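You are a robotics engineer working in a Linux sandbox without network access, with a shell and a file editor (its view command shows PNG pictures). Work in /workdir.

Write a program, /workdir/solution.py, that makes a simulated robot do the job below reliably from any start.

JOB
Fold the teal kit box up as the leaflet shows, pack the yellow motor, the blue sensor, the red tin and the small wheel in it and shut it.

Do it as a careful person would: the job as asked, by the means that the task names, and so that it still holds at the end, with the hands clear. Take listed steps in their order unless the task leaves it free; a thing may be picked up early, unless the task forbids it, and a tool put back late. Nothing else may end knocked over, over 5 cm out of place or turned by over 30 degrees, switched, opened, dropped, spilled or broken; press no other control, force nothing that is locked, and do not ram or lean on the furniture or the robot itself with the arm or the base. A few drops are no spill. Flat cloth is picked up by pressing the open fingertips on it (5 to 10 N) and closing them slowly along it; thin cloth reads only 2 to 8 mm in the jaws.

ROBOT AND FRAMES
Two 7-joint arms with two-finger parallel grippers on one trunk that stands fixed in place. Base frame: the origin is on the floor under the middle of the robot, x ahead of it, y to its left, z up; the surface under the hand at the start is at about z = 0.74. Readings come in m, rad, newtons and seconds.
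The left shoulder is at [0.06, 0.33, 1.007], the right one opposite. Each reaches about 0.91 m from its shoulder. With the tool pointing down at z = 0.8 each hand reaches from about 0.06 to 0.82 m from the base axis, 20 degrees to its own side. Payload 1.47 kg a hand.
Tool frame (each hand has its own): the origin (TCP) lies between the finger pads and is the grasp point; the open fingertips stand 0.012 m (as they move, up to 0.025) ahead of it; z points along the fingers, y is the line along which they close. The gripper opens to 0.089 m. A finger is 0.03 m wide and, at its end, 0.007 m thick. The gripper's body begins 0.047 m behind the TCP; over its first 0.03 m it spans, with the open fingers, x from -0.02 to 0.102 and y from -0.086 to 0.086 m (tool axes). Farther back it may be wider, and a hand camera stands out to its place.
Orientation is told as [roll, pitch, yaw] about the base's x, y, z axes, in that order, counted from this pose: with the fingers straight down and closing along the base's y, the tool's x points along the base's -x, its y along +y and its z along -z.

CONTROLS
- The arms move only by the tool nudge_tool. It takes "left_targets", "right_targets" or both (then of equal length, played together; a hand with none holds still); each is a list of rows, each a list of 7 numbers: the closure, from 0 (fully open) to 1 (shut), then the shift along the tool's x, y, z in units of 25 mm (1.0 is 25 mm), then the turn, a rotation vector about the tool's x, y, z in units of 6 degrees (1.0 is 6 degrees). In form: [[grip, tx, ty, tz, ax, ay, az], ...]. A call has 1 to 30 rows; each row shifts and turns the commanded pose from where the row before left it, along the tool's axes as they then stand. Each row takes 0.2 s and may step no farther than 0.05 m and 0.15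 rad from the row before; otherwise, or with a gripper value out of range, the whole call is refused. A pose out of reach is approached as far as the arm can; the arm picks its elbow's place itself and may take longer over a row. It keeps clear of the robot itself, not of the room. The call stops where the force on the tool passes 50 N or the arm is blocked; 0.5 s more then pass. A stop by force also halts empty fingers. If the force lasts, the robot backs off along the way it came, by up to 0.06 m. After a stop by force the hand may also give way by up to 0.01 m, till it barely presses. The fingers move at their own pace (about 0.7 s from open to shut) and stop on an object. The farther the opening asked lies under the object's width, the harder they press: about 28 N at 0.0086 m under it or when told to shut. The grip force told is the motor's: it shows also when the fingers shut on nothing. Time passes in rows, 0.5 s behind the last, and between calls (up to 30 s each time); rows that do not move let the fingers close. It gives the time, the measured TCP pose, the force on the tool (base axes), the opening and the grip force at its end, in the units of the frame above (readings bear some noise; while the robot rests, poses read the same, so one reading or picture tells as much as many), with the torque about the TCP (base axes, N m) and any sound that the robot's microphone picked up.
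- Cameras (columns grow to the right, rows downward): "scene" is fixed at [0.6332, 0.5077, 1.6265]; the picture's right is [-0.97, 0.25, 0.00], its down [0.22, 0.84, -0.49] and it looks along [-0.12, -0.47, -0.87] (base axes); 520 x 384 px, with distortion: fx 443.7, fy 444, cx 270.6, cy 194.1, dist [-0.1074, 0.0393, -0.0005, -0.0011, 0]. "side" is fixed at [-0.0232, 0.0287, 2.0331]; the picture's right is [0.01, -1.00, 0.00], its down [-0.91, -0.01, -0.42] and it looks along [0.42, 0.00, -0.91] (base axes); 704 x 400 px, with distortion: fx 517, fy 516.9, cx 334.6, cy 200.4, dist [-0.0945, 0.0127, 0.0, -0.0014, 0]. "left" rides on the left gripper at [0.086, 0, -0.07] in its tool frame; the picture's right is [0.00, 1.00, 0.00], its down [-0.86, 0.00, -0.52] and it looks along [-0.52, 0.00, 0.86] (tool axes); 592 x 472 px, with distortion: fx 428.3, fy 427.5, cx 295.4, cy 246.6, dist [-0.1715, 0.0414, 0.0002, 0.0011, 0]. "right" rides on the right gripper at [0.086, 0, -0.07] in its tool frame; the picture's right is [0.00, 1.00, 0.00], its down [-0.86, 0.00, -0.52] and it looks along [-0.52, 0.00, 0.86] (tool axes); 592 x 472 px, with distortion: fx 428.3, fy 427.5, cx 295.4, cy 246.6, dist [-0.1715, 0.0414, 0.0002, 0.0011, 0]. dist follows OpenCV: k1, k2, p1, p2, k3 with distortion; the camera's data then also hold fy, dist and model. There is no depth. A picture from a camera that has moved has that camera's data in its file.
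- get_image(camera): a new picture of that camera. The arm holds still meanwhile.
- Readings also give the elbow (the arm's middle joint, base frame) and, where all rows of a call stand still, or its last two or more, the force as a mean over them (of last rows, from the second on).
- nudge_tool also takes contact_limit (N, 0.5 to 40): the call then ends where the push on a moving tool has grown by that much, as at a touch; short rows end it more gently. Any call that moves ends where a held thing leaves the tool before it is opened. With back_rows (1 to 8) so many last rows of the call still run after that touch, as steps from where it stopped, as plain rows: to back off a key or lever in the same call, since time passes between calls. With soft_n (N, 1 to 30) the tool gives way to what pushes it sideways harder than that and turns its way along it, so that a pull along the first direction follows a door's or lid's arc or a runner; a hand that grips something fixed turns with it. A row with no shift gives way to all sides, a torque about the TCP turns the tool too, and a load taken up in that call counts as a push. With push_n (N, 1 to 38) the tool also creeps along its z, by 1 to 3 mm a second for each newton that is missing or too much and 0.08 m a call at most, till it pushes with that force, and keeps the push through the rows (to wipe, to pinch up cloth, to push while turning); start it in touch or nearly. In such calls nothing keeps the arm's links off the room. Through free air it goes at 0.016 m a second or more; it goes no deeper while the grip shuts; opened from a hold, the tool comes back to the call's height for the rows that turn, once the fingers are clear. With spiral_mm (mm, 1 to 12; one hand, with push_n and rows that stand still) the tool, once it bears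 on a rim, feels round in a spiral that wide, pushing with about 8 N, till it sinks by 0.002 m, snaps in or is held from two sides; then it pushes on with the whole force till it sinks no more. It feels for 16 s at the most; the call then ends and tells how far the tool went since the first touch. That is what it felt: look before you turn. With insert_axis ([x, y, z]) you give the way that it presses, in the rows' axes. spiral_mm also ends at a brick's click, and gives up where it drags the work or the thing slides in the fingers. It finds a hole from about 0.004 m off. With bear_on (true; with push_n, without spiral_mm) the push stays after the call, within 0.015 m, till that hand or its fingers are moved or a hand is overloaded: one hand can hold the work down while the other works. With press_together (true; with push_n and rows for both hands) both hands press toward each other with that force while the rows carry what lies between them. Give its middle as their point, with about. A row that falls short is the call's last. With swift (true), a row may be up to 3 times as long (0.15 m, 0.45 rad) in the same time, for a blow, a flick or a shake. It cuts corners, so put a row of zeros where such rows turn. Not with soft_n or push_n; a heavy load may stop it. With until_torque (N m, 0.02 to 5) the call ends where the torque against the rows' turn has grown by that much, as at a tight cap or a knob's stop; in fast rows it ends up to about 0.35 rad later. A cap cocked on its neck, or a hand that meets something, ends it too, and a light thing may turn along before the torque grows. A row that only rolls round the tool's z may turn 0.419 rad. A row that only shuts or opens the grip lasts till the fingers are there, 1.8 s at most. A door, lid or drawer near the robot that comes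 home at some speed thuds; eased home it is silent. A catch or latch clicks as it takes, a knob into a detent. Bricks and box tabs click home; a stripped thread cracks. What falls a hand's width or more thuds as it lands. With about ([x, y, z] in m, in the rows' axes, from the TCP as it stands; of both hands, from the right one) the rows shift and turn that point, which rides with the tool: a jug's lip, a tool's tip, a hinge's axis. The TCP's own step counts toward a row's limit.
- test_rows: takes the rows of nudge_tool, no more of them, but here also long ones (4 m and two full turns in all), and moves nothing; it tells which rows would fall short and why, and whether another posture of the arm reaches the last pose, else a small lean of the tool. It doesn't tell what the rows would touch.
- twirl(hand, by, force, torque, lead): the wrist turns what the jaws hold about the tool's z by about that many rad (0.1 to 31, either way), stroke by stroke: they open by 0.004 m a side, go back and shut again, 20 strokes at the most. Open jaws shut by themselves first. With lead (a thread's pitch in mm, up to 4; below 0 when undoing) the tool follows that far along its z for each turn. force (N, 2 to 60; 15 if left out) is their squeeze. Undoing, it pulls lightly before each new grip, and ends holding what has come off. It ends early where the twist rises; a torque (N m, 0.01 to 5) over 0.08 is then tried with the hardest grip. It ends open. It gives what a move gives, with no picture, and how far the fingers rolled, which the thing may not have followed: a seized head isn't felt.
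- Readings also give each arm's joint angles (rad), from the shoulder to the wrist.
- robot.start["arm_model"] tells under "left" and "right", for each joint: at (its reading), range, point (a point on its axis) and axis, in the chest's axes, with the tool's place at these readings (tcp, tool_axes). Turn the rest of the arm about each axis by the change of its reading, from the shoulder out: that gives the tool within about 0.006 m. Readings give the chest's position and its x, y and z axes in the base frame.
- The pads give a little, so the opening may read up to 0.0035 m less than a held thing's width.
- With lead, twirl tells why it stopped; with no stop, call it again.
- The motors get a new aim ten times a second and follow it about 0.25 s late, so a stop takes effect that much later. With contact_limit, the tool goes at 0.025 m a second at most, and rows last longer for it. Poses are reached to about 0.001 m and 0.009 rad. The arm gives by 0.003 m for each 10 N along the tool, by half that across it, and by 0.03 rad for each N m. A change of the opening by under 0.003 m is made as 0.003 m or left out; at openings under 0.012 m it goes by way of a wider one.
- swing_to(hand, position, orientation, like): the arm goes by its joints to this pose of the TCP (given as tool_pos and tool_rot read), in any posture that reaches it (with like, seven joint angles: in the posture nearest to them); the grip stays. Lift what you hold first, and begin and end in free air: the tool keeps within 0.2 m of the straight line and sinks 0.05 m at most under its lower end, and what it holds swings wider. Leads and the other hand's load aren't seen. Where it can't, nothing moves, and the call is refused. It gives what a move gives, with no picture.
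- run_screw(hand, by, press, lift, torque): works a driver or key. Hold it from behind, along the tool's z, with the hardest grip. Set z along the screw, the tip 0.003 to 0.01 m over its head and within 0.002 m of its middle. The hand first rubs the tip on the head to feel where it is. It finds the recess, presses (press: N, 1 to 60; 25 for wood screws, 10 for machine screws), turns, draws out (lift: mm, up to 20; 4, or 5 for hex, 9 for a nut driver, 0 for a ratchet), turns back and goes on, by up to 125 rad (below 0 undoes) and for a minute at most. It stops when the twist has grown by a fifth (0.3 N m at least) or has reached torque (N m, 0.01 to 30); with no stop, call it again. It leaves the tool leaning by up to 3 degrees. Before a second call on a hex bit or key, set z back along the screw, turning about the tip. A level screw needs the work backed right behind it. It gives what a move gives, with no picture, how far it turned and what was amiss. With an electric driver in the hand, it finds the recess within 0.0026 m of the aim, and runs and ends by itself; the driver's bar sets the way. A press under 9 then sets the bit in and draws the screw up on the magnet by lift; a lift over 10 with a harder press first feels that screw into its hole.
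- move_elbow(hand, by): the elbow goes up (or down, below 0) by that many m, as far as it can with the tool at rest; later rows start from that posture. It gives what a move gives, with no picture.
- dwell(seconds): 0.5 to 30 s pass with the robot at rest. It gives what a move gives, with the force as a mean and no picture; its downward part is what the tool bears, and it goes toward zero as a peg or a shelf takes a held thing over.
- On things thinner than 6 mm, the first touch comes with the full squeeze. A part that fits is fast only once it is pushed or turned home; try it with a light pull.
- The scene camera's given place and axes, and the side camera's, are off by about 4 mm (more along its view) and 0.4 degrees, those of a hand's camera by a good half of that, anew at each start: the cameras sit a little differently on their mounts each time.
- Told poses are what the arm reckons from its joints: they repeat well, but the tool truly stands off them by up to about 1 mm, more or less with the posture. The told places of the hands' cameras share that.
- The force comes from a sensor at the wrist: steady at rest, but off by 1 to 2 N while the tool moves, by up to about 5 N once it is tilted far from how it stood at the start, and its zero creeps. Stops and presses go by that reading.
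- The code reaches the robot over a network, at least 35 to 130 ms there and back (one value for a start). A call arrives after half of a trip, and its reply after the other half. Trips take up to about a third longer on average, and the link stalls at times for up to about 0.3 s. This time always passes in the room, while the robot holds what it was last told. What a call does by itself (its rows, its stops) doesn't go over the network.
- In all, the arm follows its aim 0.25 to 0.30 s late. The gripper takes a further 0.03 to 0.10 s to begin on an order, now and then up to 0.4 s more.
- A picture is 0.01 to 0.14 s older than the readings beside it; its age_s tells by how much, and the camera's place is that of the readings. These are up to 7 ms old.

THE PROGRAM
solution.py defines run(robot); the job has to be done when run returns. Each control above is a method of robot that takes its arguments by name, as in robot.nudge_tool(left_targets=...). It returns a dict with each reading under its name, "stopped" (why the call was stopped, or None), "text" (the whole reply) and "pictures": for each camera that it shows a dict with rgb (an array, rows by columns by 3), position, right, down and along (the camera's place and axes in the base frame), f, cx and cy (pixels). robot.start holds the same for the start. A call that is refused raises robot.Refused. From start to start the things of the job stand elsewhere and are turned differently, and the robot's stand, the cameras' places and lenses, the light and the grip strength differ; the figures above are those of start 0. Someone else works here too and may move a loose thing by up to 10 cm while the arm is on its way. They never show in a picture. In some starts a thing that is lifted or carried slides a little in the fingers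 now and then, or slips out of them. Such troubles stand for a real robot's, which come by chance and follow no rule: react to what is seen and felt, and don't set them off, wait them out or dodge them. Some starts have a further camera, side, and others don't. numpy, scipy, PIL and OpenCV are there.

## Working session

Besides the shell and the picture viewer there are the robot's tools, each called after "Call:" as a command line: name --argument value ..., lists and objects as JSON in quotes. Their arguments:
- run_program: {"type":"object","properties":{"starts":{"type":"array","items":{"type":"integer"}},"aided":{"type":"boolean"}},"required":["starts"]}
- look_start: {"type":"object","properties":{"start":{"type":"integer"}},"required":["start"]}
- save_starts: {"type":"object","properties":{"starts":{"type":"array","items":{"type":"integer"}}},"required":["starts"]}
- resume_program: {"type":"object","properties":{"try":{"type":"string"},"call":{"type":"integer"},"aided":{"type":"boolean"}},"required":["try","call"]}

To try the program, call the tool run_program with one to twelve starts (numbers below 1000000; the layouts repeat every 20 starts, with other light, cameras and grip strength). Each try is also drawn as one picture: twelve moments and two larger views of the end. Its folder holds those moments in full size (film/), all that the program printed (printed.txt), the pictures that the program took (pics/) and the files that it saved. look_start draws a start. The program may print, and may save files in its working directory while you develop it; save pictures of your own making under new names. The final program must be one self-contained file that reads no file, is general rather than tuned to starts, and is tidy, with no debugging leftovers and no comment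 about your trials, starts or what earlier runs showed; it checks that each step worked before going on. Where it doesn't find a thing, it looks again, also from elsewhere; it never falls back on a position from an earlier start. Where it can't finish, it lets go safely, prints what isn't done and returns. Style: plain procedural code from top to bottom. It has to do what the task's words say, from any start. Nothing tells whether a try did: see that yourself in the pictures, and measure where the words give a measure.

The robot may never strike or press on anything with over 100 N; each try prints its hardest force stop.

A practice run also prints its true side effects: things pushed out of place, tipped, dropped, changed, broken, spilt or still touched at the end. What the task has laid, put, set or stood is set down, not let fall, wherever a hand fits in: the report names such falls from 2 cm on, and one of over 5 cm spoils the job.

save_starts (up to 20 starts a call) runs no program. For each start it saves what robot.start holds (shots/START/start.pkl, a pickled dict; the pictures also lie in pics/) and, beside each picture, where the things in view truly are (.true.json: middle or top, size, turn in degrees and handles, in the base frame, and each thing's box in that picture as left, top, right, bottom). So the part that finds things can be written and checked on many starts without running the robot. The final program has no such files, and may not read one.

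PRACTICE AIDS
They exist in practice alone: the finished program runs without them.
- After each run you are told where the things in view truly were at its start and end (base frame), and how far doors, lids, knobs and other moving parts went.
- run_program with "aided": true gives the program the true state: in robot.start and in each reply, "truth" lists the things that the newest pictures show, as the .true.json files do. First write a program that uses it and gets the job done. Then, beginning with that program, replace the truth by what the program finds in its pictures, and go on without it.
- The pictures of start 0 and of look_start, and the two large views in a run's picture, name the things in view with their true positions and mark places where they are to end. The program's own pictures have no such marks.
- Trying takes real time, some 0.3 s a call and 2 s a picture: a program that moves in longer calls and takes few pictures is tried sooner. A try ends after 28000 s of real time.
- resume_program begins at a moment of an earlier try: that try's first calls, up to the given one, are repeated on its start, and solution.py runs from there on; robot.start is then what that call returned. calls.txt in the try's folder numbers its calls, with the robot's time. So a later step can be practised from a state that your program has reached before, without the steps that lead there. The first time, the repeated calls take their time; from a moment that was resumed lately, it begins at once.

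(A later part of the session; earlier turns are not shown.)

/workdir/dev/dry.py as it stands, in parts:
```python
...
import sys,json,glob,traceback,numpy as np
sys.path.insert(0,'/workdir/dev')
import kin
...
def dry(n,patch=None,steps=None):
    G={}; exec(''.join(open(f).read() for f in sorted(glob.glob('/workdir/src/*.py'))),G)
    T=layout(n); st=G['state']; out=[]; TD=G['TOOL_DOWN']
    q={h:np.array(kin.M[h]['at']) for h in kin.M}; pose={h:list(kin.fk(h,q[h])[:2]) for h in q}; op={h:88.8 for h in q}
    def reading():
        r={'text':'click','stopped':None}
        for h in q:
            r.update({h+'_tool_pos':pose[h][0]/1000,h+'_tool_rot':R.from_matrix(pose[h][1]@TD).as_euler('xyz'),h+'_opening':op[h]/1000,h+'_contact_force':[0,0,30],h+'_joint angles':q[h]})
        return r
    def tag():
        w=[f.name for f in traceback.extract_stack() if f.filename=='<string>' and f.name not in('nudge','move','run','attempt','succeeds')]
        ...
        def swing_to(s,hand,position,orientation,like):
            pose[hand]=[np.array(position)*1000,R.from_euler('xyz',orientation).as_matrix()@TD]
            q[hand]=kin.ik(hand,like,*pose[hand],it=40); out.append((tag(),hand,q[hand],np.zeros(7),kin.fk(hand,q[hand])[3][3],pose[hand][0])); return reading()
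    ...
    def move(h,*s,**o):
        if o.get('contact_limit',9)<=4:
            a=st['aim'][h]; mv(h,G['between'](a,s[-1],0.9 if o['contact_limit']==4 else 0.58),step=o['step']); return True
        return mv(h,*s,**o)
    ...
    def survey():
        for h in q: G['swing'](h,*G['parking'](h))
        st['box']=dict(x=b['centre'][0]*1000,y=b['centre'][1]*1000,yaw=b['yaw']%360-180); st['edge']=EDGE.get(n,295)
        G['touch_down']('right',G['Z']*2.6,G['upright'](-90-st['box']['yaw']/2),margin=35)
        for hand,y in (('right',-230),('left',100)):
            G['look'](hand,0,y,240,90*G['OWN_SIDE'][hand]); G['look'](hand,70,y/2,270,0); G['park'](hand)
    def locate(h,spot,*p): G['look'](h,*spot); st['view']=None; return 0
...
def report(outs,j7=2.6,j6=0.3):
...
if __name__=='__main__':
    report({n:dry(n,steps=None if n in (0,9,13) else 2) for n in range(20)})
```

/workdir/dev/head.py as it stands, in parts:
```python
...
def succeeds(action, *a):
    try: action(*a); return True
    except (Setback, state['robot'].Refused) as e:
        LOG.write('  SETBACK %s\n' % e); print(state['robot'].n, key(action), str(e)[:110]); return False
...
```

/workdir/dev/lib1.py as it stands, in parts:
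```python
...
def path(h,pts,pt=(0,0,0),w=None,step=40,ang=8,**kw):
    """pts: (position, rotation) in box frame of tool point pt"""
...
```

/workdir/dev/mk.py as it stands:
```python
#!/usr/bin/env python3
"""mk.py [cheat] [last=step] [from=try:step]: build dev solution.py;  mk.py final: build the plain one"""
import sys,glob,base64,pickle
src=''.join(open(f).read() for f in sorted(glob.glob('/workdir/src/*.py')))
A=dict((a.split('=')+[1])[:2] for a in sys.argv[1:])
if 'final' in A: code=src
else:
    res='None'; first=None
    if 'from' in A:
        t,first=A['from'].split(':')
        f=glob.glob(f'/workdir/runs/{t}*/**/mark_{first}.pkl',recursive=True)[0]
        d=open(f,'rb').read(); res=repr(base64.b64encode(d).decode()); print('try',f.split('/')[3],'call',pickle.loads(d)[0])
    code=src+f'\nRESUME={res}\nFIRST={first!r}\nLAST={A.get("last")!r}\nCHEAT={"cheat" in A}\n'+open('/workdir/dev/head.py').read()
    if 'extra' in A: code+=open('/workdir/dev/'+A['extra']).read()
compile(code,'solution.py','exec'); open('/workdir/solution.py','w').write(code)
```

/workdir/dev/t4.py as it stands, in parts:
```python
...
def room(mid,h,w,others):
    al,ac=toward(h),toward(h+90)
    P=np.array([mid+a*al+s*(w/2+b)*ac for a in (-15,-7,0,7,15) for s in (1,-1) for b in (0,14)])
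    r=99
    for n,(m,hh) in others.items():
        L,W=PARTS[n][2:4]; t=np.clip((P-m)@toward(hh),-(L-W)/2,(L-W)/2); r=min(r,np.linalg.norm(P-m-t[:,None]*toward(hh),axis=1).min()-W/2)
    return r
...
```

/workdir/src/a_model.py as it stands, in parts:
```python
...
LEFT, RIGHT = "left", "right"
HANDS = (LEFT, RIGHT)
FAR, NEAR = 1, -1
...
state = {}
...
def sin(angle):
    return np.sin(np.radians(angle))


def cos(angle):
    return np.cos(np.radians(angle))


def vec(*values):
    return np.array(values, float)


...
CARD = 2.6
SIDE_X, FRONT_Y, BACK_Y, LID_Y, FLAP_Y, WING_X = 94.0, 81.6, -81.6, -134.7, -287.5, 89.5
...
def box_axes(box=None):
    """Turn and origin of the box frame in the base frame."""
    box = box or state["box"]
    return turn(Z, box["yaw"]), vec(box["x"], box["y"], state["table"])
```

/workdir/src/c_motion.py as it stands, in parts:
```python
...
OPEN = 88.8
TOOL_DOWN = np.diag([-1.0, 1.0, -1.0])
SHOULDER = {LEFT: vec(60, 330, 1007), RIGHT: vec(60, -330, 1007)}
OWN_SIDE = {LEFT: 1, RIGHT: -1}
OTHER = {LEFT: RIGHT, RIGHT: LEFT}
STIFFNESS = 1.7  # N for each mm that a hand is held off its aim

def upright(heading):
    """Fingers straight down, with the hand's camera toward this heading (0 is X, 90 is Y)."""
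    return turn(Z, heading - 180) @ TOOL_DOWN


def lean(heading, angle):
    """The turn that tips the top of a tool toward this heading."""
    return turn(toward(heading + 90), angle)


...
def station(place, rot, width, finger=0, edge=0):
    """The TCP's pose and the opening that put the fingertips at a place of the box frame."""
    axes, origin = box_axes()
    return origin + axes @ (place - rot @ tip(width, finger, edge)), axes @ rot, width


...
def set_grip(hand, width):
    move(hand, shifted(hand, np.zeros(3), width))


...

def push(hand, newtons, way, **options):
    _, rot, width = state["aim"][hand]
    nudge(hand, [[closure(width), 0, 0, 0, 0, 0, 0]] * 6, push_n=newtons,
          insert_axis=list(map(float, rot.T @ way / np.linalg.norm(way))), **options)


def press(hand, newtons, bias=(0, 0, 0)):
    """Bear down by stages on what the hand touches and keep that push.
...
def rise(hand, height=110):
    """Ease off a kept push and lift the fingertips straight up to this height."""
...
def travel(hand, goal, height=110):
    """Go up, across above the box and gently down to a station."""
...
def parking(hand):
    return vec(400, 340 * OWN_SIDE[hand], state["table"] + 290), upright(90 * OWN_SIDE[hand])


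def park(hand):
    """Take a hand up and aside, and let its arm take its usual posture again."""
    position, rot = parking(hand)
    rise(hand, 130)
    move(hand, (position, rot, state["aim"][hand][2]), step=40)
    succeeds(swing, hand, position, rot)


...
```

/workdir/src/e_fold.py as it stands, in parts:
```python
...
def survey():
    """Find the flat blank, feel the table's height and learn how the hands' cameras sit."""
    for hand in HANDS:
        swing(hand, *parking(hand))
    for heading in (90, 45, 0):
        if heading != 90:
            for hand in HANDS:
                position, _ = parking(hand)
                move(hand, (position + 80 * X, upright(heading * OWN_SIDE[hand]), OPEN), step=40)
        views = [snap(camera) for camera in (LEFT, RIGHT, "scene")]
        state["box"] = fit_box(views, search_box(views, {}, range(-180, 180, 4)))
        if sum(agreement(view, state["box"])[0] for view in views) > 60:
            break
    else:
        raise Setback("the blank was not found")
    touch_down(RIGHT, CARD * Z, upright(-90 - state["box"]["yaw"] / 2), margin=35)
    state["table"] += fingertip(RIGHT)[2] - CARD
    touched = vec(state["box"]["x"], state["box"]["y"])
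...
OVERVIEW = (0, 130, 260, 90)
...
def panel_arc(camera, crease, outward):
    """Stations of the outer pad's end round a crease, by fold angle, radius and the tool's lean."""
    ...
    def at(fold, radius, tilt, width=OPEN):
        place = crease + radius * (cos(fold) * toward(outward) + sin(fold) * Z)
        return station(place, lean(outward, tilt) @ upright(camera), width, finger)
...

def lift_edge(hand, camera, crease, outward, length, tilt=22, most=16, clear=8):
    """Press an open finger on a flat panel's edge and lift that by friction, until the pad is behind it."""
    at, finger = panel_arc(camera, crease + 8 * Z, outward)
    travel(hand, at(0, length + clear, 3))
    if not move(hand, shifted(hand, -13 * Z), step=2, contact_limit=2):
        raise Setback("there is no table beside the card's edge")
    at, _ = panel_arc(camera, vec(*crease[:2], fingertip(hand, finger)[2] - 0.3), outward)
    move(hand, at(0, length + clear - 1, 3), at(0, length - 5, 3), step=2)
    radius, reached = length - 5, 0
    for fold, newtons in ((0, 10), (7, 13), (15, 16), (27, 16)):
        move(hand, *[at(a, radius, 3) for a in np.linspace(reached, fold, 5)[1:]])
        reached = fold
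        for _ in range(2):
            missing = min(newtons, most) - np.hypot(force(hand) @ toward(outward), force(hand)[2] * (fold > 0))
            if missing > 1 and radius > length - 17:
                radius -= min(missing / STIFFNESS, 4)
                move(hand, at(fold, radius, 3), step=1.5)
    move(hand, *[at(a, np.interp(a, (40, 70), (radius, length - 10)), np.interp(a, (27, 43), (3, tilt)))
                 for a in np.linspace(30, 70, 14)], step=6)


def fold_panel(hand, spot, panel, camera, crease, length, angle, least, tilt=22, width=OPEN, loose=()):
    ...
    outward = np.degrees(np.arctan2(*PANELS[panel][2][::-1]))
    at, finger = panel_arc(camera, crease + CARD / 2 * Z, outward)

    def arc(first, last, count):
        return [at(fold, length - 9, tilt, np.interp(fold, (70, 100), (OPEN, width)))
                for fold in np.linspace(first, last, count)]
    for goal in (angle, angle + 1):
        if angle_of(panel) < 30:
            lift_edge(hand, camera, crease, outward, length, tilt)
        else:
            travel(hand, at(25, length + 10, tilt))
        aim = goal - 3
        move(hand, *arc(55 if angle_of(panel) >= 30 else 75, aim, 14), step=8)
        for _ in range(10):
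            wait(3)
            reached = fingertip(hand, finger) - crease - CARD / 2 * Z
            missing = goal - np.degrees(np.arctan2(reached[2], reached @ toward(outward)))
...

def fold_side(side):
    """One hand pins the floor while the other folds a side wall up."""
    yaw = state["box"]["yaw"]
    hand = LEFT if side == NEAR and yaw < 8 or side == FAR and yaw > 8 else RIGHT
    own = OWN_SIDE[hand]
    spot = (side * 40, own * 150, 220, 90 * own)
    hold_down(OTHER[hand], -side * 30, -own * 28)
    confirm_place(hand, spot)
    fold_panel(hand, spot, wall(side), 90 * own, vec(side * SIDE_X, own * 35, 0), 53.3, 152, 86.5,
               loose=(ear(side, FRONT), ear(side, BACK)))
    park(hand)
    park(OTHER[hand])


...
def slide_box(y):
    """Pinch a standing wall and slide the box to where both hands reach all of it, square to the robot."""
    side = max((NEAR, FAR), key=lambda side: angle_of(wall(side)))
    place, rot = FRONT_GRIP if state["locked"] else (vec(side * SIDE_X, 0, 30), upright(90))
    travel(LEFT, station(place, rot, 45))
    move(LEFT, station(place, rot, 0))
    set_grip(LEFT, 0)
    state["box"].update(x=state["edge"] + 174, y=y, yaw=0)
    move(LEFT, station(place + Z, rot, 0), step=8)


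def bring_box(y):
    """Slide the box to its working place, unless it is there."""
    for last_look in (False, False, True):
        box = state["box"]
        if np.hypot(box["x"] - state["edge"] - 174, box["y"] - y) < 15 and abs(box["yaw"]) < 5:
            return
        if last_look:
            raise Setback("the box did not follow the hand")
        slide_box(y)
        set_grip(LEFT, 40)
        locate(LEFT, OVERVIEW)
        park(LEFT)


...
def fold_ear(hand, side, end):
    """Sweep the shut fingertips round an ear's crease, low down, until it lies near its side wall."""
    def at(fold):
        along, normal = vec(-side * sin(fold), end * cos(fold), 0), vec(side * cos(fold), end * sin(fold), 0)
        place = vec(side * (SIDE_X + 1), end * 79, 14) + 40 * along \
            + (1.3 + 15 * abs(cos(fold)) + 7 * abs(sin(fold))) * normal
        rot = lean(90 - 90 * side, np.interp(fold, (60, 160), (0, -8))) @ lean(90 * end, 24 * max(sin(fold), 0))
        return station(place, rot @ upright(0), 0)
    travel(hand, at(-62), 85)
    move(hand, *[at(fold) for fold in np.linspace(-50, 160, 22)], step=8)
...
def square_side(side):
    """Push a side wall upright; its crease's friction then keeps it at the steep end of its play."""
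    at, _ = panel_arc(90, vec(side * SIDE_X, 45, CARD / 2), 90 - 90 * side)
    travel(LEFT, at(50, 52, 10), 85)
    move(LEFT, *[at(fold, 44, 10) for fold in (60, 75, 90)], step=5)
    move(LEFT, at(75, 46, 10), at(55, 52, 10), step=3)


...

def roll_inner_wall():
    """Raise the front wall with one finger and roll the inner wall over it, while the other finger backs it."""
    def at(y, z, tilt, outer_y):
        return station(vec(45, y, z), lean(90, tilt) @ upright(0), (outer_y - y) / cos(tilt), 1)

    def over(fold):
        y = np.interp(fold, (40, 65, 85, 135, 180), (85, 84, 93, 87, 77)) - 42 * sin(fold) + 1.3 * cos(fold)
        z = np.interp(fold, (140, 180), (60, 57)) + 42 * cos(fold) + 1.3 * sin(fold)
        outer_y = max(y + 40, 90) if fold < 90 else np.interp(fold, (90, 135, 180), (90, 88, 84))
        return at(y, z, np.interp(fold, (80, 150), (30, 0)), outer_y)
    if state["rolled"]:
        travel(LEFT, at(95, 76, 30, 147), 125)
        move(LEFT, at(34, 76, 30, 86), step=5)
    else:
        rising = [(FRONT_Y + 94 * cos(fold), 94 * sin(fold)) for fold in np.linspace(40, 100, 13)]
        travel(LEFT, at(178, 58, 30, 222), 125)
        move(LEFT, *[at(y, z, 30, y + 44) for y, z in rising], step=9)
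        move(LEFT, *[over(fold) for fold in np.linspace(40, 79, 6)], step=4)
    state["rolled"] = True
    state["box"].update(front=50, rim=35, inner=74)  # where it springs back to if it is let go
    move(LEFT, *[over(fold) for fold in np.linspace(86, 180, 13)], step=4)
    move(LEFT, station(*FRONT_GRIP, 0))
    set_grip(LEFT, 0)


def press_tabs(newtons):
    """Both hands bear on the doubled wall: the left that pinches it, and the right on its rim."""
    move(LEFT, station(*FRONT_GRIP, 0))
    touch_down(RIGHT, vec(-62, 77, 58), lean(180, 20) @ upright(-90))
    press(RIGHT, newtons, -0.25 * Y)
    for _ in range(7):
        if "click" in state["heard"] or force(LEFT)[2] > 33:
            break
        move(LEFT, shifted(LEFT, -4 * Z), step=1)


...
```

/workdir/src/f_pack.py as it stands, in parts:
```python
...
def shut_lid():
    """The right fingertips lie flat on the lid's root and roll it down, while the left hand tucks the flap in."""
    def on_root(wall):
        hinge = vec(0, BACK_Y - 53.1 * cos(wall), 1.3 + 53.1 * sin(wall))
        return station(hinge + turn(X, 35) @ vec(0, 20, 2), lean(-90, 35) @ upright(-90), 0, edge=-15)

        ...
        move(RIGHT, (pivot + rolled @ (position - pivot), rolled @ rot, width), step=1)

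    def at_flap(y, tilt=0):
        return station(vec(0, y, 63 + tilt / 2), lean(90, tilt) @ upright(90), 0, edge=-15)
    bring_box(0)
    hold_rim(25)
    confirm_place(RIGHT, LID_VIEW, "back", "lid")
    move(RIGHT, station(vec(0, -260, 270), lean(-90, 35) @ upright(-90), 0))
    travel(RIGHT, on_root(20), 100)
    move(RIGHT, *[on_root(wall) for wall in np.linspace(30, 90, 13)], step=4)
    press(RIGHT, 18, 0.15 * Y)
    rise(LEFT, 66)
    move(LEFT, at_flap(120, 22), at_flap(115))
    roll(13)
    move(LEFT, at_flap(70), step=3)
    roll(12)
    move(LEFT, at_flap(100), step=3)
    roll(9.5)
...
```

```bash
cd /workdir && python3 - <<'E'
def sub(p,a,b):
    s=open(p).read(); assert s.count(a)==1,(p,a,s.count(a)); open(p,'w').write(s.replace(a,b))
c='src/c_motion.py'; e='src/e_fold.py'; f='src/f_pack.py'
sub(c,'''    return vec(400, 340 * OWN_SIDE[hand], state["table"] + 290), upright(90 * OWN_SIDE[hand])''',
'''    """A hand's place of rest.  From here its wrist turns either way to every heading that the work needs."""
    return vec(400, 340 * OWN_SIDE[hand], state["table"] + 290), upright(0)''')
sub(e,'''        if heading != 90:
            for hand in HANDS:
                position, _ = parking(hand)
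                move(hand, (position + 80 * X, upright(heading * OWN_SIDE[hand]), OPEN), step=40)
''','''        for hand in HANDS:
            move(hand, (parking(hand)[0] + (90 - heading) * X, upright(heading * OWN_SIDE[hand]), OPEN), step=40)
''')
sub(e,'''def lift_edge(hand, camera, crease, outward, length, tilt=22, most=16, clear=8):
    """Press an open finger on a flat panel's edge and lift that by friction, until the pad is behind it."""''',
'''def lift_edge(hand, camera, crease, outward, length, tilt=22, lap=10, most=16, clear=8):
    """Press an open finger on a flat panel's edge and lift that by friction, until the pad laps behind it."""''')
sub(e,'''np.interp(a, (40, 70), (radius, length - 10))''','''np.interp(a, (33, 55), (radius, length - lap))''')
sub(e,'''        return [at(fold, length - 9, tilt, np.interp(fold, (70, 100), (OPEN, width)))''',
'''        return [at(fold, length - np.interp(fold, (105, 130), (7, 9)), tilt, np.interp(fold, (70, 100), (OPEN, width)))''')
sub(e,'''            lift_edge(hand, camera, crease, outward, length, tilt)''','''            lift_edge(hand, camera, crease, outward, length, tilt, lap=7)''')
sub(e,'''53.3, 152, 86.5,
               loose=''','''53.3, 152, 86.5, 11 + 11 * side,
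               loose=''')
sub(e,'''(vec(side * SIDE_X, 0, 30), upright(90))''','''(vec(side * SIDE_X, 0, 30), upright(-90))''')
sub(e,'''        set_grip(LEFT, 40)
        locate(LEFT, OVERVIEW)''','''        set_grip(LEFT, 40)
        park(LEFT)
        locate(LEFT, OVERVIEW)''')
sub(e,'''    at, _ = panel_arc(90, vec(side * SIDE_X, 45, CARD / 2), 90 - 90 * side)
    travel(LEFT, at(50, 52, 10), 85)
    move(LEFT, *[at(fold, 44, 10) for fold in (60, 75, 90)], step=5)
    move(LEFT, at(75, 46, 10), at(55, 52, 10), step=3)
''','''    def at(fold):
        place = vec(side * (SIDE_X + 44 * cos(fold)), 55, CARD / 2 + 44 * sin(fold))
        return station(place, lean(90 - 90 * side, 10) @ upright(0), 0, edge=-15 * side)
    travel(LEFT, at(50), 85)
    move(LEFT, at(75), at(90), step=5)
    move(LEFT, at(75), at(55), step=3)
''')
sub(e,'''station(vec(45, y, z), lean(90, tilt)''','''station(vec(50, y, z), lean(90, tilt)''')
sub(e,'''lean(180, 20) @ upright(-90))
    press(RIGHT, newtons''','''lean(180, 20) @ upright(90))
    press(RIGHT, newtons''')
sub(e,'''    roll_inner_wall()
    state["heard"] = ""
''','''    roll_inner_wall()
    for heading in (0, 90):
        travel(RIGHT, station(vec(-62, -100, 170), upright(heading), 0), 170)
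    state["heard"] = ""
''')
sub(f,'''    def on_root(wall):
        hinge = vec(0, BACK_Y - 53.1 * cos(wall), 1.3 + 53.1 * sin(wall))''','''    def on_root(wall, gap=0):
        hinge = vec(0, BACK_Y - 53.1 * cos(wall) - gap, 1.3 + 53.1 * sin(wall))''')
sub(f,'''    travel(RIGHT, on_root(20), 100)
    move(RIGHT, *[on_root(wall) for wall in np.linspace(30, 90, 13)], step=4)''','''    travel(RIGHT, on_root(45, 40), 100)
    move(RIGHT, *[on_root(wall) for wall in np.linspace(45, 90, 10)], step=4)''')
E
sed -i 's/report({n:dry(n,steps=None if n in (0,9,13) else 2) for n in range(20)})/report({n:dry(n,steps=None if n in (0,5,9,13,16,17) else 2) for n in range(20)},2.6,-9)/' dev/dry.py; python3 dev/dry.py
```

```text
touch_down>travel                                              r j7 2.74(11) j6 0.56(9) j4 2.56(9) j13 0.81(9) j5 0.36(13) ey 259
touch_down                                                     r j7 2.79(11) j6 0.44(9) j4 2.57(9) j13 0.80(9) j5 0.42(13) ey 249
look>rise                                                      r j7 2.78(11) j6 0.47(9) j4 2.57(9) j13 0.84(9) j5 0.41(13) ey 252
look                                                           r j7 2.60(11) j6 0.92(17) j4 2.55(18) j13 0.78(10) j5 0.37(10) ey 286
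fold_sides>fold_side>fold_panel>lift_edge                      l j7 3.17(5) j6 0.37(18) j4 2.64(13) j13 1.29(5) j5 0.74(5) ey 232
fold_sides>fold_side>fold_panel                                l j7 2.94(5) j6 0.55(13) j4 2.50(13) j13 0.99(5) j5 0.64(5) ey 227
fold_sides>fold_side>fold_panel>look                           l j7 2.92(5) j6 0.58(13) j4 2.50(13) j13 1.36(5) j5 0.55(10) ey 202
fold_lid_edges>fold_panel>lift_edge>travel                     r j7 1.95(17) j6 0.30(0) j4 3.10(17) j13 0.80(17) j5 0.73(17) ey 258
fold_lid_edges>fold_panel>lift_edge                            r j7 1.98(0) j6 0.25(13) j4 3.09(17) j13 0.84(17) j5 0.73(17) ey 273
pack>travel                                                    l j7 2.06(13) j6 0.39(0) j4 3.08(17) j13 0.75(9) j5 0.54(9) ey 275
pack                                                           l j7 2.06(13) j6 0.39(0) j4 3.08(17) j13 0.75(9) j5 0.53(9) ey 283
pack>set_down>travel>rise                                      l j7 2.04(13) j6 0.43(0) j4 3.08(17) j13 0.76(9) j5 0.54(9) ey 274
pack>set_down>travel                                           l j7 2.81(9) j6 0.67(0) j4 2.99(17) j13 1.26(9) j5 0.52(9) ey 246
pack>set_down                                                  l j7 2.97(9) j6 0.50(16) j4 2.50(16) j13 1.12(9) j5 0.66(9) ey 232
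pack>set_down>rise                                             l j7 2.95(9) j6 0.53(16) j4 2.50(16) j13 1.27(9) j5 0.63(9) ey 235
pack>look>rise                                                 l j7 2.68(9) j6 0.84(5) j4 2.42(16) j13 1.35(9) j5 0.30(5) ey 252
```

```bash
cd /workdir && python3 - <<'E'
def sub(p,a,b):
    s=open(p).read(); assert s.count(a)==1,(p,a,s.count(a)); open(p,'w').write(s.replace(a,b))
e='src/e_fold.py'
sub(e,'''def fold_side(side):
    """One hand pins the floor while the other folds a side wall up."""
    yaw = state["box"]["yaw"]
    hand = LEFT if side == NEAR and yaw < 8 or side == FAR and yaw > 8 else RIGHT
''','''def wrist_room(hand):
    """At the near wall, how far a hand's camera points off its own shoulder, where the wrist's range ends."""
    axes, origin = box_axes()
    x, y, _ = axes.T @ (SHOULDER[hand] - origin) - vec(-147, 35 * OWN_SIDE[hand], 0)
    return np.arctan2(-x, OWN_SIDE[hand] * y)


def fold_side(side):
    """One hand pins the floor while the other folds a side wall up."""
    hand = max(HANDS, key=wrist_room) if side == NEAR else LEFT if state["box"]["yaw"] > 8 else RIGHT
''')
E
cat > dev/dry2.py <<'E'
import sys; sys.path.insert(0,'/workdir/dev')
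from dry import *
def mk(h,a):
    def patch(G):
        def swing(hand,position,rot):
            reach=position-G['SHOULDER'][hand]; bearing=np.arctan2(reach[1],reach[0])
            roll=(bearing-np.arctan2(rot[1,0],rot[0,0])+np.pi)%(2*np.pi)-np.pi; sign=-G['OWN_SIDE'][hand]; st=G['state']
            st['reading']=st['robot'].swing_to(hand=hand,position=position/1000,orientation=R.from_matrix(rot@G['TOOL_DOWN']).as_euler('xyz'),like=[sign*bearing-a,-0.5,a,2.3,0,1.3,sign*roll])
            st['aim'][hand]=(position,rot,st['aim'][hand][2])
        G['swing']=swing
        G['parking']=lambda hand:(G['vec'](400,340*G['OWN_SIDE'][hand],1030),G['upright'](h*G['OWN_SIDE'][hand]))
    return patch
for h,a in ((0,0),(50,0),(0,-0.3),(50,-0.3)):
    print('####',h,a); o={n:dry(n,mk(h,a),steps=None if n in (0,9,13,17) else 2) for n in range(20)}
    report(o,2.65,-9)
E
python3 dev/dry2.py | grep -v -E "rise|>travel|>look|^look"
```

```text
#### 0 0
touch_down                                                     r j7 2.79(11) j6 0.44(9) j4 2.57(9) j13 0.80(9) j5 0.42(13) ey 249
fold_sides>fold_side>fold_panel>lift_edge                      l j7 3.05(10) j6 0.37(18) j4 2.64(13) j13 1.00(13) j5 0.56(13) ey 238
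fold_sides>fold_side>fold_panel                                l j7 2.84(10) j6 0.55(13) j4 2.50(13) j13 0.97(13) j5 0.49(13) ey 227
fold_sides>fold_side>fold_panel>lift_edge                      r j7 2.77(17) j6 0.27(9) j4 2.98(9) j13 1.49(17) j5 0.66(9) ey 271
fold_lid_edges>fold_panel>lift_edge                            r j7 1.98(0) j6 0.25(13) j4 3.09(17) j13 0.84(17) j5 0.73(17) ey 273
pack                                                           l j7 2.06(13) j6 0.39(0) j4 3.08(17) j13 0.75(9) j5 0.53(9) ey 283
pack>set_down                                                  l j7 2.97(9) j6 0.51(17) j4 2.50(17) j13 1.12(9) j5 0.66(9) ey 232
#### 50 0
touch_down                                                     r j7 2.76(11) j6 0.43(9) j4 2.57(9) j13 0.60(9) j5 0.38(13) ey 244
fold_sides>fold_side>fold_panel>lift_edge                      l j7 2.93(10) j6 0.36(13) j4 2.64(13) j13 0.75(13) j5 0.44(7) ey 233
fold_sides>fold_side>fold_panel                                l j7 2.70(10) j6 0.54(13) j4 2.51(13) j13 0.77(10) j5 0.36(7) ey 222
fold_sides>fold_side>fold_panel>lift_edge                      r j7 2.68(19) j6 0.25(9) j4 3.00(9) j13 0.95(17) j5 0.48(9) ey 289
fold_lid_edges>fold_panel>lift_edge                            r j7 1.95(0) j6 0.24(13) j4 3.12(17) j13 0.58(17) j5 0.69(13) ey 299
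pack                                                           l j7 2.13(13) j6 0.39(17) j4 3.09(17) j13 0.52(9) j5 0.38(9) ey 301
pack>set_down                                                  l j7 2.87(9) j6 0.48(17) j4 2.50(17) j13 0.93(9) j5 0.52(9) ey 227
#### 0 -0.3
touch_down                                                     r j7 2.66(11) j6 0.43(9) j4 2.57(9) j13 0.50(13) j5 0.23(13) ey 225
fold_sides>fold_side>fold_panel>lift_edge                      l j7 2.87(10) j6 0.35(13) j4 2.64(13) j13 0.60(10) j5 0.36(13) ey 217
fold_lid_edges>fold_panel>lift_edge                            r j7 1.92(0) j6 0.24(13) j4 3.12(17) j13 0.46(17) j5 0.70(13) ey 303
pack                                                           l j7 2.19(13) j6 0.38(13) j4 3.09(17) j13 0.39(9) j5 0.29(9) ey 291
pack>set_down                                                  l j7 2.81(9) j6 0.48(9) j4 2.50(9) j13 0.78(9) j5 0.43(9) ey 209
#### 50 -0.3
fold_sides>fold_side>fold_panel>lift_edge                      l j7 2.78(10) j6 0.34(13) j4 2.64(13) j13 0.65(4) j5 0.27(13) ey 211
fold_sides>fold_side>fold_panel>lift_edge                      r j7 2.57(19) j6 0.24(9) j4 3.01(9) j13 0.53(17) j5 0.28(19) ey 259
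fold_lid_edges>fold_panel>lift_edge                            r j7 1.92(13) j6 0.24(13) j4 3.13(17) j13 0.60(17) j5 0.70(13) ey 289
pack                                                           l j7 2.24(13) j6 0.38(13) j4 3.09(17) j13 0.33(0) j5 0.16(9) ey 289
pack>set_down                                                  l j7 2.72(9) j6 0.47(17) j4 2.51(17) j13 0.68(0) j5 0.30(9) ey 203
```

```bash
cd /workdir && python3 - <<'E'
def sub(p,a,b):
    s=open(p).read(); assert s.count(a)==1,(p,a,s.count(a)); open(p,'w').write(s.replace(a,b))
c='src/c_motion.py'; e='src/e_fold.py'
s=open(c).read(); i=s.index('def swing('); j=s.index('def push(')
s=s[:i]+s[j:]; open(c,'w').write(s)
sub(c,'''def park(hand):
    """Take a hand up and aside, and let its arm take its usual posture again."""
    position, rot = parking(hand)
    rise(hand, 130)
    move(hand, (position, rot, state["aim"][hand][2]), step=40)
    succeeds(swing, hand, position, rot)
''','''def swing_home(hand):
    """Go by the joints to the place of rest, in the posture that leaves the wrist most room."""
    position, rot = parking(hand)
    state["reading"] = state["robot"].swing_to(hand=hand, position=list(map(float, position / 1000)),
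                                               orientation=[0.0, 0.0, np.pi], like=REST_POSTURE)
    state["aim"][hand] = (position, rot, state["aim"][hand][2])


def park(hand):
    """Take a hand up and aside."""
    rise(hand, 130)
    move(hand, (*parking(hand), state["aim"][hand][2]), step=40)
    succeeds(swing_home, hand)
''')
sub(c,'''STIFFNESS = 1.7''','''REST_POSTURE = [0.5, -0.5, -0.4, 2.3, -0.2, 1.3, 0.1]
STIFFNESS = 1.7''')
sub(e,'''        swing(hand, *parking(hand))''','''        swing_home(hand)''')
sub('dev/dry.py','''G['swing'](h,*G['parking'](h))''','''G['swing_home'](h)''')
E
python3 dev/dry.py; python3 - <<'E'
import sys; sys.path.insert(0,'/workdir/dev')
from dry import *
o=dry(0)
print(o[0][2],o[0][4],o[1][2],o[1][4])
last={}
for k,(t,h,q,dq,el,p) in enumerate(o):
    if t.endswith('touch_down') or t.endswith('lift_edge'): last[(t,h)]=(q,el)
for k,v in last.items(): print(k[0][-50:],k[1][0],*v)
E
grep -n "swing" src/*.py
```

```text
look                                                           l j7 2.77(10) j6 1.16(13) j4 2.35(9) j13 0.67(14) j5 0.18(10) ey 173
fold_sides>fold_side>confirm_place>look                        l j7 2.62(10) j6 1.10(2) j4 2.39(10) j13 0.61(14) j5 0.18(10) ey 265
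fold_sides>fold_side>fold_panel>lift_edge                      l j7 2.75(10) j6 0.34(13) j4 2.64(13) j13 0.78(14) j5 0.24(13) ey 200
fold_sides>fold_side>fold_panel>lift_edge                      r j7 2.56(17) j6 0.24(9) j4 3.01(9) j13 0.49(17) j5 0.24(19) ey 245
fold_lid_edges>fold_panel>lift_edge>travel                     r j7 1.94(13) j6 0.28(13) j4 3.13(17) j13 0.56(17) j5 0.25(0) ey 280
fold_lid_edges>fold_panel>lift_edge                            r j7 1.95(13) j6 0.24(5) j4 3.13(17) j13 0.65(17) j5 0.71(13) ey 279
pack>travel                                                    l j7 2.27(13) j6 0.37(13) j4 3.09(17) j13 0.47(16) j5 0.32(0) ey 264
pack                                                           l j7 2.27(13) j6 0.38(13) j4 3.09(17) j13 0.46(16) j5 0.31(0) ey 264
pack>set_down>travel>rise                                      l j7 2.27(13) j6 0.43(17) j4 3.09(17) j13 0.47(16) j5 0.31(0) ey 264
pack>set_down                                                  l j7 2.70(9) j6 0.47(16) j4 2.51(16) j13 0.90(0) j5 0.27(9) ey 189
pack>set_down>rise                                             l j7 2.68(9) j6 0.50(16) j4 2.51(16) j13 0.91(0) j5 0.25(9) ey 192
[ 0.47 -0.52 -0.4   2.3  -0.2   1.33  0.17] [ -23.44  394.96 1285.34] [ 0.47 -0.52 -0.4   2.3  -0.2   1.33  0.17] [ -23.45 -394.86 1285.31]
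touch_down r [ 0.64  0.57 -0.03  1.89  0.03  0.68  2.33] [ 222.39 -210.58 1226.06]
fold_sides>fold_side>hold_down>touch_down r [ 0.57  0.48 -0.09  2.08  0.93  0.48  1.41] [ 215.77 -235.82 1242.56]
fold_sides>fold_side>fold_panel>lift_edge l [ 0.62  0.34 -0.    2.14  0.    0.66  1.86] [ 179.8   244.   1265.65]
fold_sides>fold_side>hold_down>touch_down l [0.69 0.48 0.11 2.11 0.83 0.35 1.58] [ 196.16  211.47 1243.76]
fold_sides>fold_side>fold_panel>lift_edge r [ 0.38  0.64 -0.06  1.58  0.16  1.3   1.82] [ 262.   -253.53 1211.84]
fold_front_ears>pin_for_front>hold_down>touch_down r [ 0.51  0.28 -0.22  2.37  0.97  0.59  1.02] [ 178.56 -277.1  1274.9 ]
aise_front_wall>pin_for_front>hold_down>touch_down r [ 0.51  0.28 -0.22  2.37  0.97  0.59  1.02] [ 178.56 -277.1  1274.9 ]
raise_front_wall>lift_edge l [0.17 0.32 0.42 2.24 0.47 0.44 0.15] [ 192.03  286.08 1270.22]
lock_front_wall>pin_for_front>hold_down>touch_down r [ 0.51  0.28 -0.22  2.37  0.97  0.59  1.02] [ 178.56 -277.1  1274.9 ]
lock_front_wall>press_tabs>touch_down r [ 0.92  0.11 -0.15  2.47 -0.64  0.39 -0.23] [ 116.24 -268.8  1292.87]
fold_lid_edges>hold_down>touch_down l [0.8  0.67 0.03 1.82 0.72 0.43 0.2 ] [ 213.3   169.24 1205.22]
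fold_lid_edges>fold_panel>lift_edge r [ 0.19  0.13 -0.17  2.43  0.67  0.69 -0.53] [ 150.71 -321.46 1290.43]
raise_back_wall>hold_rim>touch_down l [ 0.57  0.19 -0.15  2.34  0.74  0.58  1.38] [ 153.97  279.01 1284.89]
raise_back_wall>lift_edge r [ 0.63 -0.05 -0.35  2.34  0.5   0.8  -0.06] [  97.85 -324.53 1302.25]
shut_lid>hold_rim>touch_down l [ 0.57  0.19 -0.15  2.34  0.74  0.58  1.38] [ 153.97  279.01 1284.89]
src/c_motion.py:71:    swing = Rotation.from_matrix(a[1].T @ b[1]).as_rotvec()
src/c_motion.py:72:    return (a[0] + share * (b[0] - a[0]), a[1] @ Rotation.from_rotvec(share * swing).as_matrix(),
src/c_motion.py:178:def swing_home(hand):
src/c_motion.py:181:    state["reading"] = state["robot"].swing_to(hand=hand, position=list(map(float, position / 1000)),
src/c_motion.py:190:    succeeds(swing_home, hand)
src/e_fold.py:7:        swing_home(hand)
```

```bash
cd /workdir && python3 dev/mk.py
```

```text
(no output)
```

Call:
run_program --starts '[10,13,17,19]' --aided true

```text
start 10: the program ran to its end; ended at 1366 s after 537 calls; force stops 0; side effects: none; picture: runs/053_start10/film.png
truly, at the start (base frame, m): teal kit box middle [0.447, 0.022, 0.741], turned -142.0 degrees; yellow motor middle [0.362, 0.302, 0.749], turned -63.0 degrees; teal kit box inside top [0.448, 0.021, 0.743], turned -142.0 degrees; blue sensor middle [0.463, 0.308, 0.749], turned -120.0 degrees; red tin middle [0.536, 0.257, 0.749], turned -98.0 degrees; small wheel middle [0.629, 0.296, 0.749], turned -106.0 degrees; teal kit box back wall middle [0.513, -0.064, 0.741], turned to -0.0 degrees (shut 90.0, open 0.0); teal kit box right side middle [0.351, -0.051, 0.741], turned to -0.0 degrees (shut 90.0, open 0.0); teal kit box right back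 ear middle [0.417, -0.136, 0.741], turned to 0.0 degrees (shut 90.0, open 0.0); teal kit box left side middle [0.543, 0.096, 0.741], turned to 0.0 degrees (shut 90.0, open 0.0); teal kit box left back ear middle [0.608, 0.01, 0.741], turned to 0.0 degrees (shut 90.0, open 0.0); teal kit box front wall middle [0.381, 0.108, 0.741], turned to -0.0 degrees (shut 90.0, open 0.0); teal kit box lid middle [0.576, -0.145, 0.741], turned to 0.0 degrees (shut 90.0, open 0.0); teal kit box wall top middle [0.363, 0.132, 0.741], turned to -0.0 degrees (shut 90.0, open 0.0); teal kit box right front ear middle [0.286, 0.034, 0.741], turned to -0.0 degrees (shut 90.0, open 0.0); teal kit box right lid wing middle [0.49, -0.215, 0.741], turned to 0.0 degrees (shut 90.0, open 0.0)
truly, at the end (base frame, m): teal kit box middle [0.466, 0.002, 0.741], turned -178.0 degrees; yellow motor middle [0.431, -0.028, 0.752], turned -89.0 degrees; teal kit box inside top [0.466, 0.0, 0.743], turned -178.0 degrees; blue sensor middle [0.426, 0.037, 0.752], turned -89.0 degrees; red tin middle [0.493, -0.035, 0.752], turned -99.0 degrees; small wheel middle [0.49, 0.03, 0.752], turned -106.0 degrees; teal kit box wall top middle [0.464, 0.08, 0.795], turned to 86.8 degrees (shut 90.0, open 0.0); teal kit box right front ear middle [0.399, 0.079, 0.768], turned to 89.6 degrees (shut 90.0, open 0.0); teal kit box right back ear middle [0.403, -0.078, 0.768], turned to 90.4 degrees (shut 90.0, open 0.0); teal kit box front wall middle [0.464, 0.084, 0.768], turned to 89.5 degrees (shut 90.0, open 0.0); teal kit box back wall middle [0.468, -0.081, 0.768], turned to 87.7 degrees (shut 90.0, open 0.0); teal kit box inner wall middle [0.464, 0.077, 0.769], turned to 92.4 degrees (shut 90.0, open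 0.0); teal kit box lid flap middle [0.464, 0.072, 0.771], turned to 86.8 degrees (shut 90.0, open 0.0); teal kit box left front ear middle [0.528, 0.082, 0.768], turned to 89.6 degrees (shut 90.0, open 0.0); teal kit box left back ear middle [0.532, -0.074, 0.768], turned to 90.7 degrees (shut 90.0, open 0.0); teal kit box lid middle [0.466, -0.005, 0.794], turned to 93.0 degrees (shut 90.0, open 0.0)
truly, parts that move: teal kit box back wall turns from 90 (shut) to 0 (open) degrees: -0 at the start, -0.3 to 90.6 on the way, 87.7 at the end; teal kit box right side turns from 90 (shut) to 0 (open) degrees: -0 at the start, -0 to 149.7 on the way, 90.2 at the end; teal kit box right back ear turns from 90 (shut) to 0 (open) degrees: 0 at the start, -40.7 to 157.2 on the way, 90.4 at the end; teal kit box left side turns from 90 (shut) to 0 (open) degrees: 0 at the start, 0 to 152.4 on the way, 90.9 at the end; teal kit box left back ear turns from 90 (shut) to 0 (open) degrees: 0 at the start, -50.8 to 163 on the way, 90.7 at the end; teal kit box front wall turns from 90 (shut) to 0 (open) degrees: -0 at the start, -0.1 to 90.6 on the way, 89.5 at the end; teal kit box lid turns from 90 (shut) to 0 (open) degrees: 0 at the start, -0.4 to 93 on the way, 93 at the end; teal kit box wall top turns from 90 (shut) to 0 (open) degrees: -0 at the start, -0 to 91 on the way, 86.8 at the end
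The box is folded, packed and shut.

start 13: the program ran to its end; ended at 1390 s after 561 calls; force stops 0; side effects: none; picture: runs/053_start13/film.png
truly, at the start (base frame, m): teal kit box middle [0.441, 0.039, 0.741], turned 179.0 degrees; yellow motor middle [0.321, 0.273, 0.749], turned -61.0 degrees; teal kit box inside top [0.441, 0.037, 0.743], turned 179.0 degrees; blue sensor middle [0.409, 0.283, 0.749], turned -80.0 degrees; red tin middle [0.482, 0.338, 0.749], turned -111.0 degrees; small wheel middle [0.576, 0.325, 0.749], turned -59.0 degrees; teal kit box right side middle [0.32, 0.04, 0.741], turned to 0.0 degrees (shut 90.0, open 0.0); teal kit box back wall middle [0.44, -0.069, 0.741], turned to -0.0 degrees (shut 90.0, open 0.0); teal kit box right back ear middle [0.319, -0.068, 0.741], turned to 0.0 degrees (shut 90.0, open 0.0); teal kit box front wall middle [0.442, 0.147, 0.741], turned to -0.0 degrees (shut 90.0, open 0.0); teal kit box right front ear middle [0.321, 0.147, 0.741], turned to -0.0 degrees (shut 90.0, open 0.0); teal kit box wall top middle [0.442, 0.177, 0.741], turned to -0.0 degrees (shut 90.0, open 0.0); teal kit box left side middle [0.561, 0.038, 0.741], turned to 0.0 degrees (shut 90.0, open 0.0); teal kit box inner wall middle [0.442, 0.206, 0.741], turned to -0.0 degrees (shut 90.0, open 0.0); teal kit box left back ear middle [0.56, -0.07, 0.741], turned to 0.0 degrees (shut 90.0, open 0.0); teal kit box left front ear middle [0.562, 0.145, 0.741], turned to -0.0 degrees (shut 90.0, open 0.0)
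truly, at the end (base frame, m): teal kit box middle [0.418, 0.002, 0.741], turned -178.0 degrees; yellow motor middle [0.381, -0.029, 0.752], turned -88.0 degrees; teal kit box inside top [0.418, 0.0, 0.743], turned -178.0 degrees; blue sensor middle [0.378, 0.037, 0.752], turned -88.0 degrees; red tin middle [0.446, -0.034, 0.752], turned -111.0 degrees; small wheel middle [0.441, 0.029, 0.752], turned -59.0 degrees; teal kit box wall top middle [0.415, 0.081, 0.795], turned to 86.5 degrees (shut 90.0, open 0.0); teal kit box front wall middle [0.415, 0.084, 0.768], turned to 89.5 degrees (shut 90.0, open 0.0); teal kit box back wall middle [0.42, -0.08, 0.768], turned to 87.7 degrees (shut 90.0, open 0.0); teal kit box inner wall middle [0.415, 0.077, 0.769], turned to 92.8 degrees (shut 90.0, open 0.0); teal kit box lid flap middle [0.415, 0.072, 0.773], turned to 87.5 degrees (shut 90.0, open 0.0); teal kit box right back ear middle [0.355, -0.078, 0.768], turned to 90.3 degrees (shut 90.0, open 0.0); teal kit box right front ear middle [0.351, 0.079, 0.768], turned to 89.6 degrees (shut 90.0, open 0.0); teal kit box left front ear middle [0.479, 0.082, 0.767], turned to 89.6 degrees (shut 90.0, open 0.0); teal kit box left back ear middle [0.484, -0.074, 0.767], turned to 90.7 degrees (shut 90.0, open 0.0); teal kit box lid middle [0.418, -0.005, 0.795], turned to 92.1 degrees (shut 90.0, open 0.0)
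truly, parts that move: teal kit box right side turns from 90 (shut) to 0 (open) degrees: 0 at the start, 0 to 148.5 on the way, 90 at the end; teal kit box back wall turns from 90 (shut) to 0 (open) degrees: -0 at the start, -0.4 to 90.6 on the way, 87.7 at the end; teal kit box right back ear turns from 90 (shut) to 0 (open) degrees: 0 at the start, -35.7 to 159.5 on the way, 90.3 at the end; teal kit box front wall turns from 90 (shut) to 0 (open) degrees: -0 at the start, -0.1 to 90.6 on the way, 89.5 at the end; teal kit box right front ear turns from 90 (shut) to 0 (open) degrees: -0 at the start, -35.8 to 158.7 on the way, 89.6 at the end; teal kit box wall top turns from 90 (shut) to 0 (open) degrees: -0 at the start, -0 to 90.9 on the way, 86.5 at the end; teal kit box left side turns from 90 (shut) to 0 (open) degrees: 0 at the start, 0 to 154.4 on the way, 91 at the end; teal kit box inner wall turns from 90 (shut) to 0 (open) degrees: -0 at the start, -0 to 135.8 on the way, 92.8 at the end
The box is folded, packed and shut.

start 17: the program ran to its end; ended at 1370 s after 547 calls; force stops 0; side effects: none; picture: runs/053_start17/film.png
truly, at the start (base frame, m): teal kit box middle [0.412, -0.078, 0.741], turned 176.0 degrees; yellow motor middle [0.288, 0.302, 0.749], turned -105.0 degrees; teal kit box inside top [0.412, -0.08, 0.743], turned 176.0 degrees; blue sensor middle [0.348, 0.235, 0.749], turned -101.0 degrees; red tin middle [0.413, 0.245, 0.749], turned -109.0 degrees; small wheel middle [0.521, 0.275, 0.749], turned -110.0 degrees; box leaflet middle [0.688, -0.096, 0.873], turned -86.0 degrees; teal kit box left side middle [0.532, -0.087, 0.741], turned to 0.0 degrees (shut 90.0, open 0.0); teal kit box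 left back ear middle [0.524, -0.194, 0.741], turned to 0.0 degrees (shut 90.0, open 0.0); teal kit box left front ear middle [0.54, 0.02, 0.741], turned to -0.0 degrees (shut 90.0, open 0.0); teal kit box back wall middle [0.404, -0.186, 0.741], turned to -0.0 degrees (shut 90.0, open 0.0); teal kit box front wall middle [0.42, 0.03, 0.741], turned to -0.0 degrees (shut 90.0, open 0.0); teal kit box wall top middle [0.422, 0.06, 0.741], turned to -0.0 degrees (shut 90.0, open 0.0); teal kit box left lid wing middle [0.506, -0.3, 0.741], turned to 0.0 degrees (shut 90.0, open 0.0); teal kit box inner wall middle [0.425, 0.089, 0.741], turned to -0.0 degrees (shut 90.0, open 0.0); teal kit box lid middle [0.396, -0.289, 0.741], turned to 0.0 degrees (shut 90.0, open 0.0)
truly, at the end (base frame, m): teal kit box middle [0.37, 0.001, 0.741], turned -179.0 degrees; yellow motor middle [0.335, -0.03, 0.752], turned -89.0 degrees; teal kit box inside top [0.37, -0.001, 0.743], turned -179.0 degrees; blue sensor middle [0.332, 0.039, 0.752], turned -89.0 degrees; red tin middle [0.396, -0.036, 0.752], turned -112.0 degrees; small wheel middle [0.393, 0.029, 0.752], turned -111.0 degrees; teal kit box wall top middle [0.368, 0.079, 0.795], turned to 87.0 degrees (shut 90.0, open 0.0); teal kit box back wall middle [0.371, -0.082, 0.768], turned to 87.6 degrees (shut 90.0, open 0.0); teal kit box front wall middle [0.368, 0.083, 0.768], turned to 89.5 degrees (shut 90.0, open 0.0); teal kit box left front ear middle [0.432, 0.08, 0.767], turned to 89.6 degrees (shut 90.0, open 0.0); teal kit box lid flap middle [0.368, 0.071, 0.774], turned to 87.7 degrees (shut 90.0, open 0.0); teal kit box inner wall middle [0.368, 0.075, 0.769], turned to 92.2 degrees (shut 90.0, open 0.0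); teal kit box left back ear middle [0.435, -0.076, 0.767], turned to 89.5 degrees (shut 90.0, open 0.0); teal kit box right back ear middle [0.306, -0.079, 0.768], turned to 89.5 degrees (shut 90.0, open 0.0); teal kit box right front ear middle [0.303, 0.078, 0.768], turned to 89.6 degrees (shut 90.0, open 0.0); teal kit box lid middle [0.37, -0.006, 0.795], turned to 92.0 degrees (shut 90.0, open 0.0)
truly, parts that move: teal kit box left side turns from 90 (shut) to 0 (open) degrees: 0 at the start, 0 to 154.9 on the way, 91.1 at the end; teal kit box left back ear turns from 90 (shut) to 0 (open) degrees: 0 at the start, -59.2 to 158.3 on the way, 89.5 at the end; teal kit box left front ear turns from 90 (shut) to 0 (open) degrees: -0 at the start, -59.2 to 160.5 on the way, 89.6 at the end; teal kit box back wall turns from 90 (shut) to 0 (open) degrees: -0 at the start, -0.3 to 90.5 on the way, 87.6 at the end; teal kit box front wall turns from 90 (shut) to 0 (open) degrees: -0 at the start, -0.1 to 90.6 on the way, 89.5 at the end; teal kit box wall top turns from 90 (shut) to 0 (open) degrees: -0 at the start, -0 to 91.5 on the way, 87 at the end; teal kit box left lid wing turns from 90 (shut) to 0 (open) degrees: 0 at the start, 0 to 157.6 on the way, 94.3 at the end; teal kit box inner wall turns from 90 (shut) to 0 (open) degrees: -0 at the start, -0 to 135.7 on the way, 92.2 at the end
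The box is folded, packed and shut.

start 19: the program ran to its end; ended at 1312 s after 534 calls; force stops 0; side effects: none; picture: runs/053_start19/film.png
truly, at the start (base frame, m): teal kit box middle [0.46, -0.037, 0.741], turned 178.0 degrees; yellow motor middle [0.308, 0.222, 0.749], turned -72.0 degrees; teal kit box inside top [0.46, -0.039, 0.743], turned 178.0 degrees; blue sensor middle [0.389, 0.258, 0.749], turned -61.0 degrees; red tin middle [0.472, 0.203, 0.749], turned -99.0 degrees; small wheel middle [0.599, 0.248, 0.749], turned -128.0 degrees; teal kit box back wall middle [0.457, -0.145, 0.741], turned to -0.0 degrees (shut 90.0, open 0.0); teal kit box right back ear middle [0.336, -0.14, 0.741], turned to 0.0 degrees (shut 90.0, open 0.0); teal kit box left back ear middle [0.577, -0.149, 0.741], turned to 0.0 degrees (shut 90.0, open 0.0); teal kit box right side middle [0.34, -0.033, 0.741], turned to 0.0 degrees (shut 90.0, open 0.0); teal kit box lid middle [0.453, -0.248, 0.741], turned to 0.0 degrees (shut 90.0, open 0.0); teal kit box left side middle [0.581, -0.041, 0.741], turned to 0.0 degrees (shut 90.0, open 0.0); teal kit box right lid wing middle [0.343, -0.248, 0.741], turned to 0.0 degrees (shut 90.0, open 0.0); teal kit box left lid wing middle [0.563, -0.255, 0.741], turned to 0.0 degrees (shut 90.0, open 0.0); teal kit box front wall middle [0.464, 0.071, 0.741], turned to -0.0 degrees (shut 90.0, open 0.0); teal kit box wall top middle [0.465, 0.101, 0.741], turned to -0.0 degrees (shut 90.0, open 0.0)
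truly, at the end (base frame, m): teal kit box middle [0.415, 0.003, 0.741], turned -178.0 degrees; yellow motor middle [0.379, -0.026, 0.752], turned -88.0 degrees; teal kit box inside top [0.415, 0.002, 0.743], turned -178.0 degrees; blue sensor middle [0.378, 0.039, 0.752], turned -88.0 degrees; red tin middle [0.442, -0.032, 0.752], turned -99.0 degrees; small wheel middle [0.441, 0.03, 0.752], turned -128.0 degrees; teal kit box wall top middle [0.412, 0.082, 0.795], turned to 86.5 degrees (shut 90.0, open 0.0); teal kit box front wall middle [0.411, 0.085, 0.768], turned to 89.5 degrees (shut 90.0, open 0.0); teal kit box inner wall middle [0.412, 0.078, 0.769], turned to 92.9 degrees (shut 90.0, open 0.0); teal kit box back wall middle [0.418, -0.079, 0.768], turned to 87.7 degrees (shut 90.0, open 0.0); teal kit box lid flap middle [0.412, 0.073, 0.772], turned to 87.2 degrees (shut 90.0, open 0.0); teal kit box right front ear middle [0.347, 0.079, 0.768], turned to 89.6 degrees (shut 90.0, open 0.0); teal kit box left front ear middle [0.476, 0.084, 0.767], turned to 89.6 degrees (shut 90.0, open 0.0); teal kit box right back ear middle [0.353, -0.078, 0.768], turned to 89.7 degrees (shut 90.0, open 0.0); teal kit box left back ear middle [0.482, -0.072, 0.767], turned to 90.2 degrees (shut 90.0, open 0.0); teal kit box lid middle [0.415, -0.004, 0.794], turned to 92.4 degrees (shut 90.0, open 0.0)
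truly, parts that move: teal kit box back wall turns from 90 (shut) to 0 (open) degrees: -0 at the start, -0.3 to 90.5 on the way, 87.7 at the end; teal kit box right back ear turns from 90 (shut) to 0 (open) degrees: 0 at the start, -39.5 to 157.9 on the way, 89.7 at the end; teal kit box left back ear turns from 90 (shut) to 0 (open) degrees: 0 at the start, -57.2 to 160.5 on the way, 90.2 at the end; teal kit box right side turns from 90 (shut) to 0 (open) degrees: 0 at the start, 0 to 149.4 on the way, 90.1 at the end; teal kit box lid turns from 90 (shut) to 0 (open) degrees: 0 at the start, -0.4 to 92.4 on the way, 92.4 at the end; teal kit box left side turns from 90 (shut) to 0 (open) degrees: 0 at the start, 0 to 154.3 on the way, 91.1 at the end; teal kit box right lid wing turns from 90 (shut) to 0 (open) degrees: 0 at the start, 0 to 156.8 on the way, 93.9 at the end; teal kit box left lid wing turns from 90 (shut) to 0 (open) degrees: 0 at the start, 0 to 156.5 on the way, 93.5 at the end
The box is folded, packed and shut.
```

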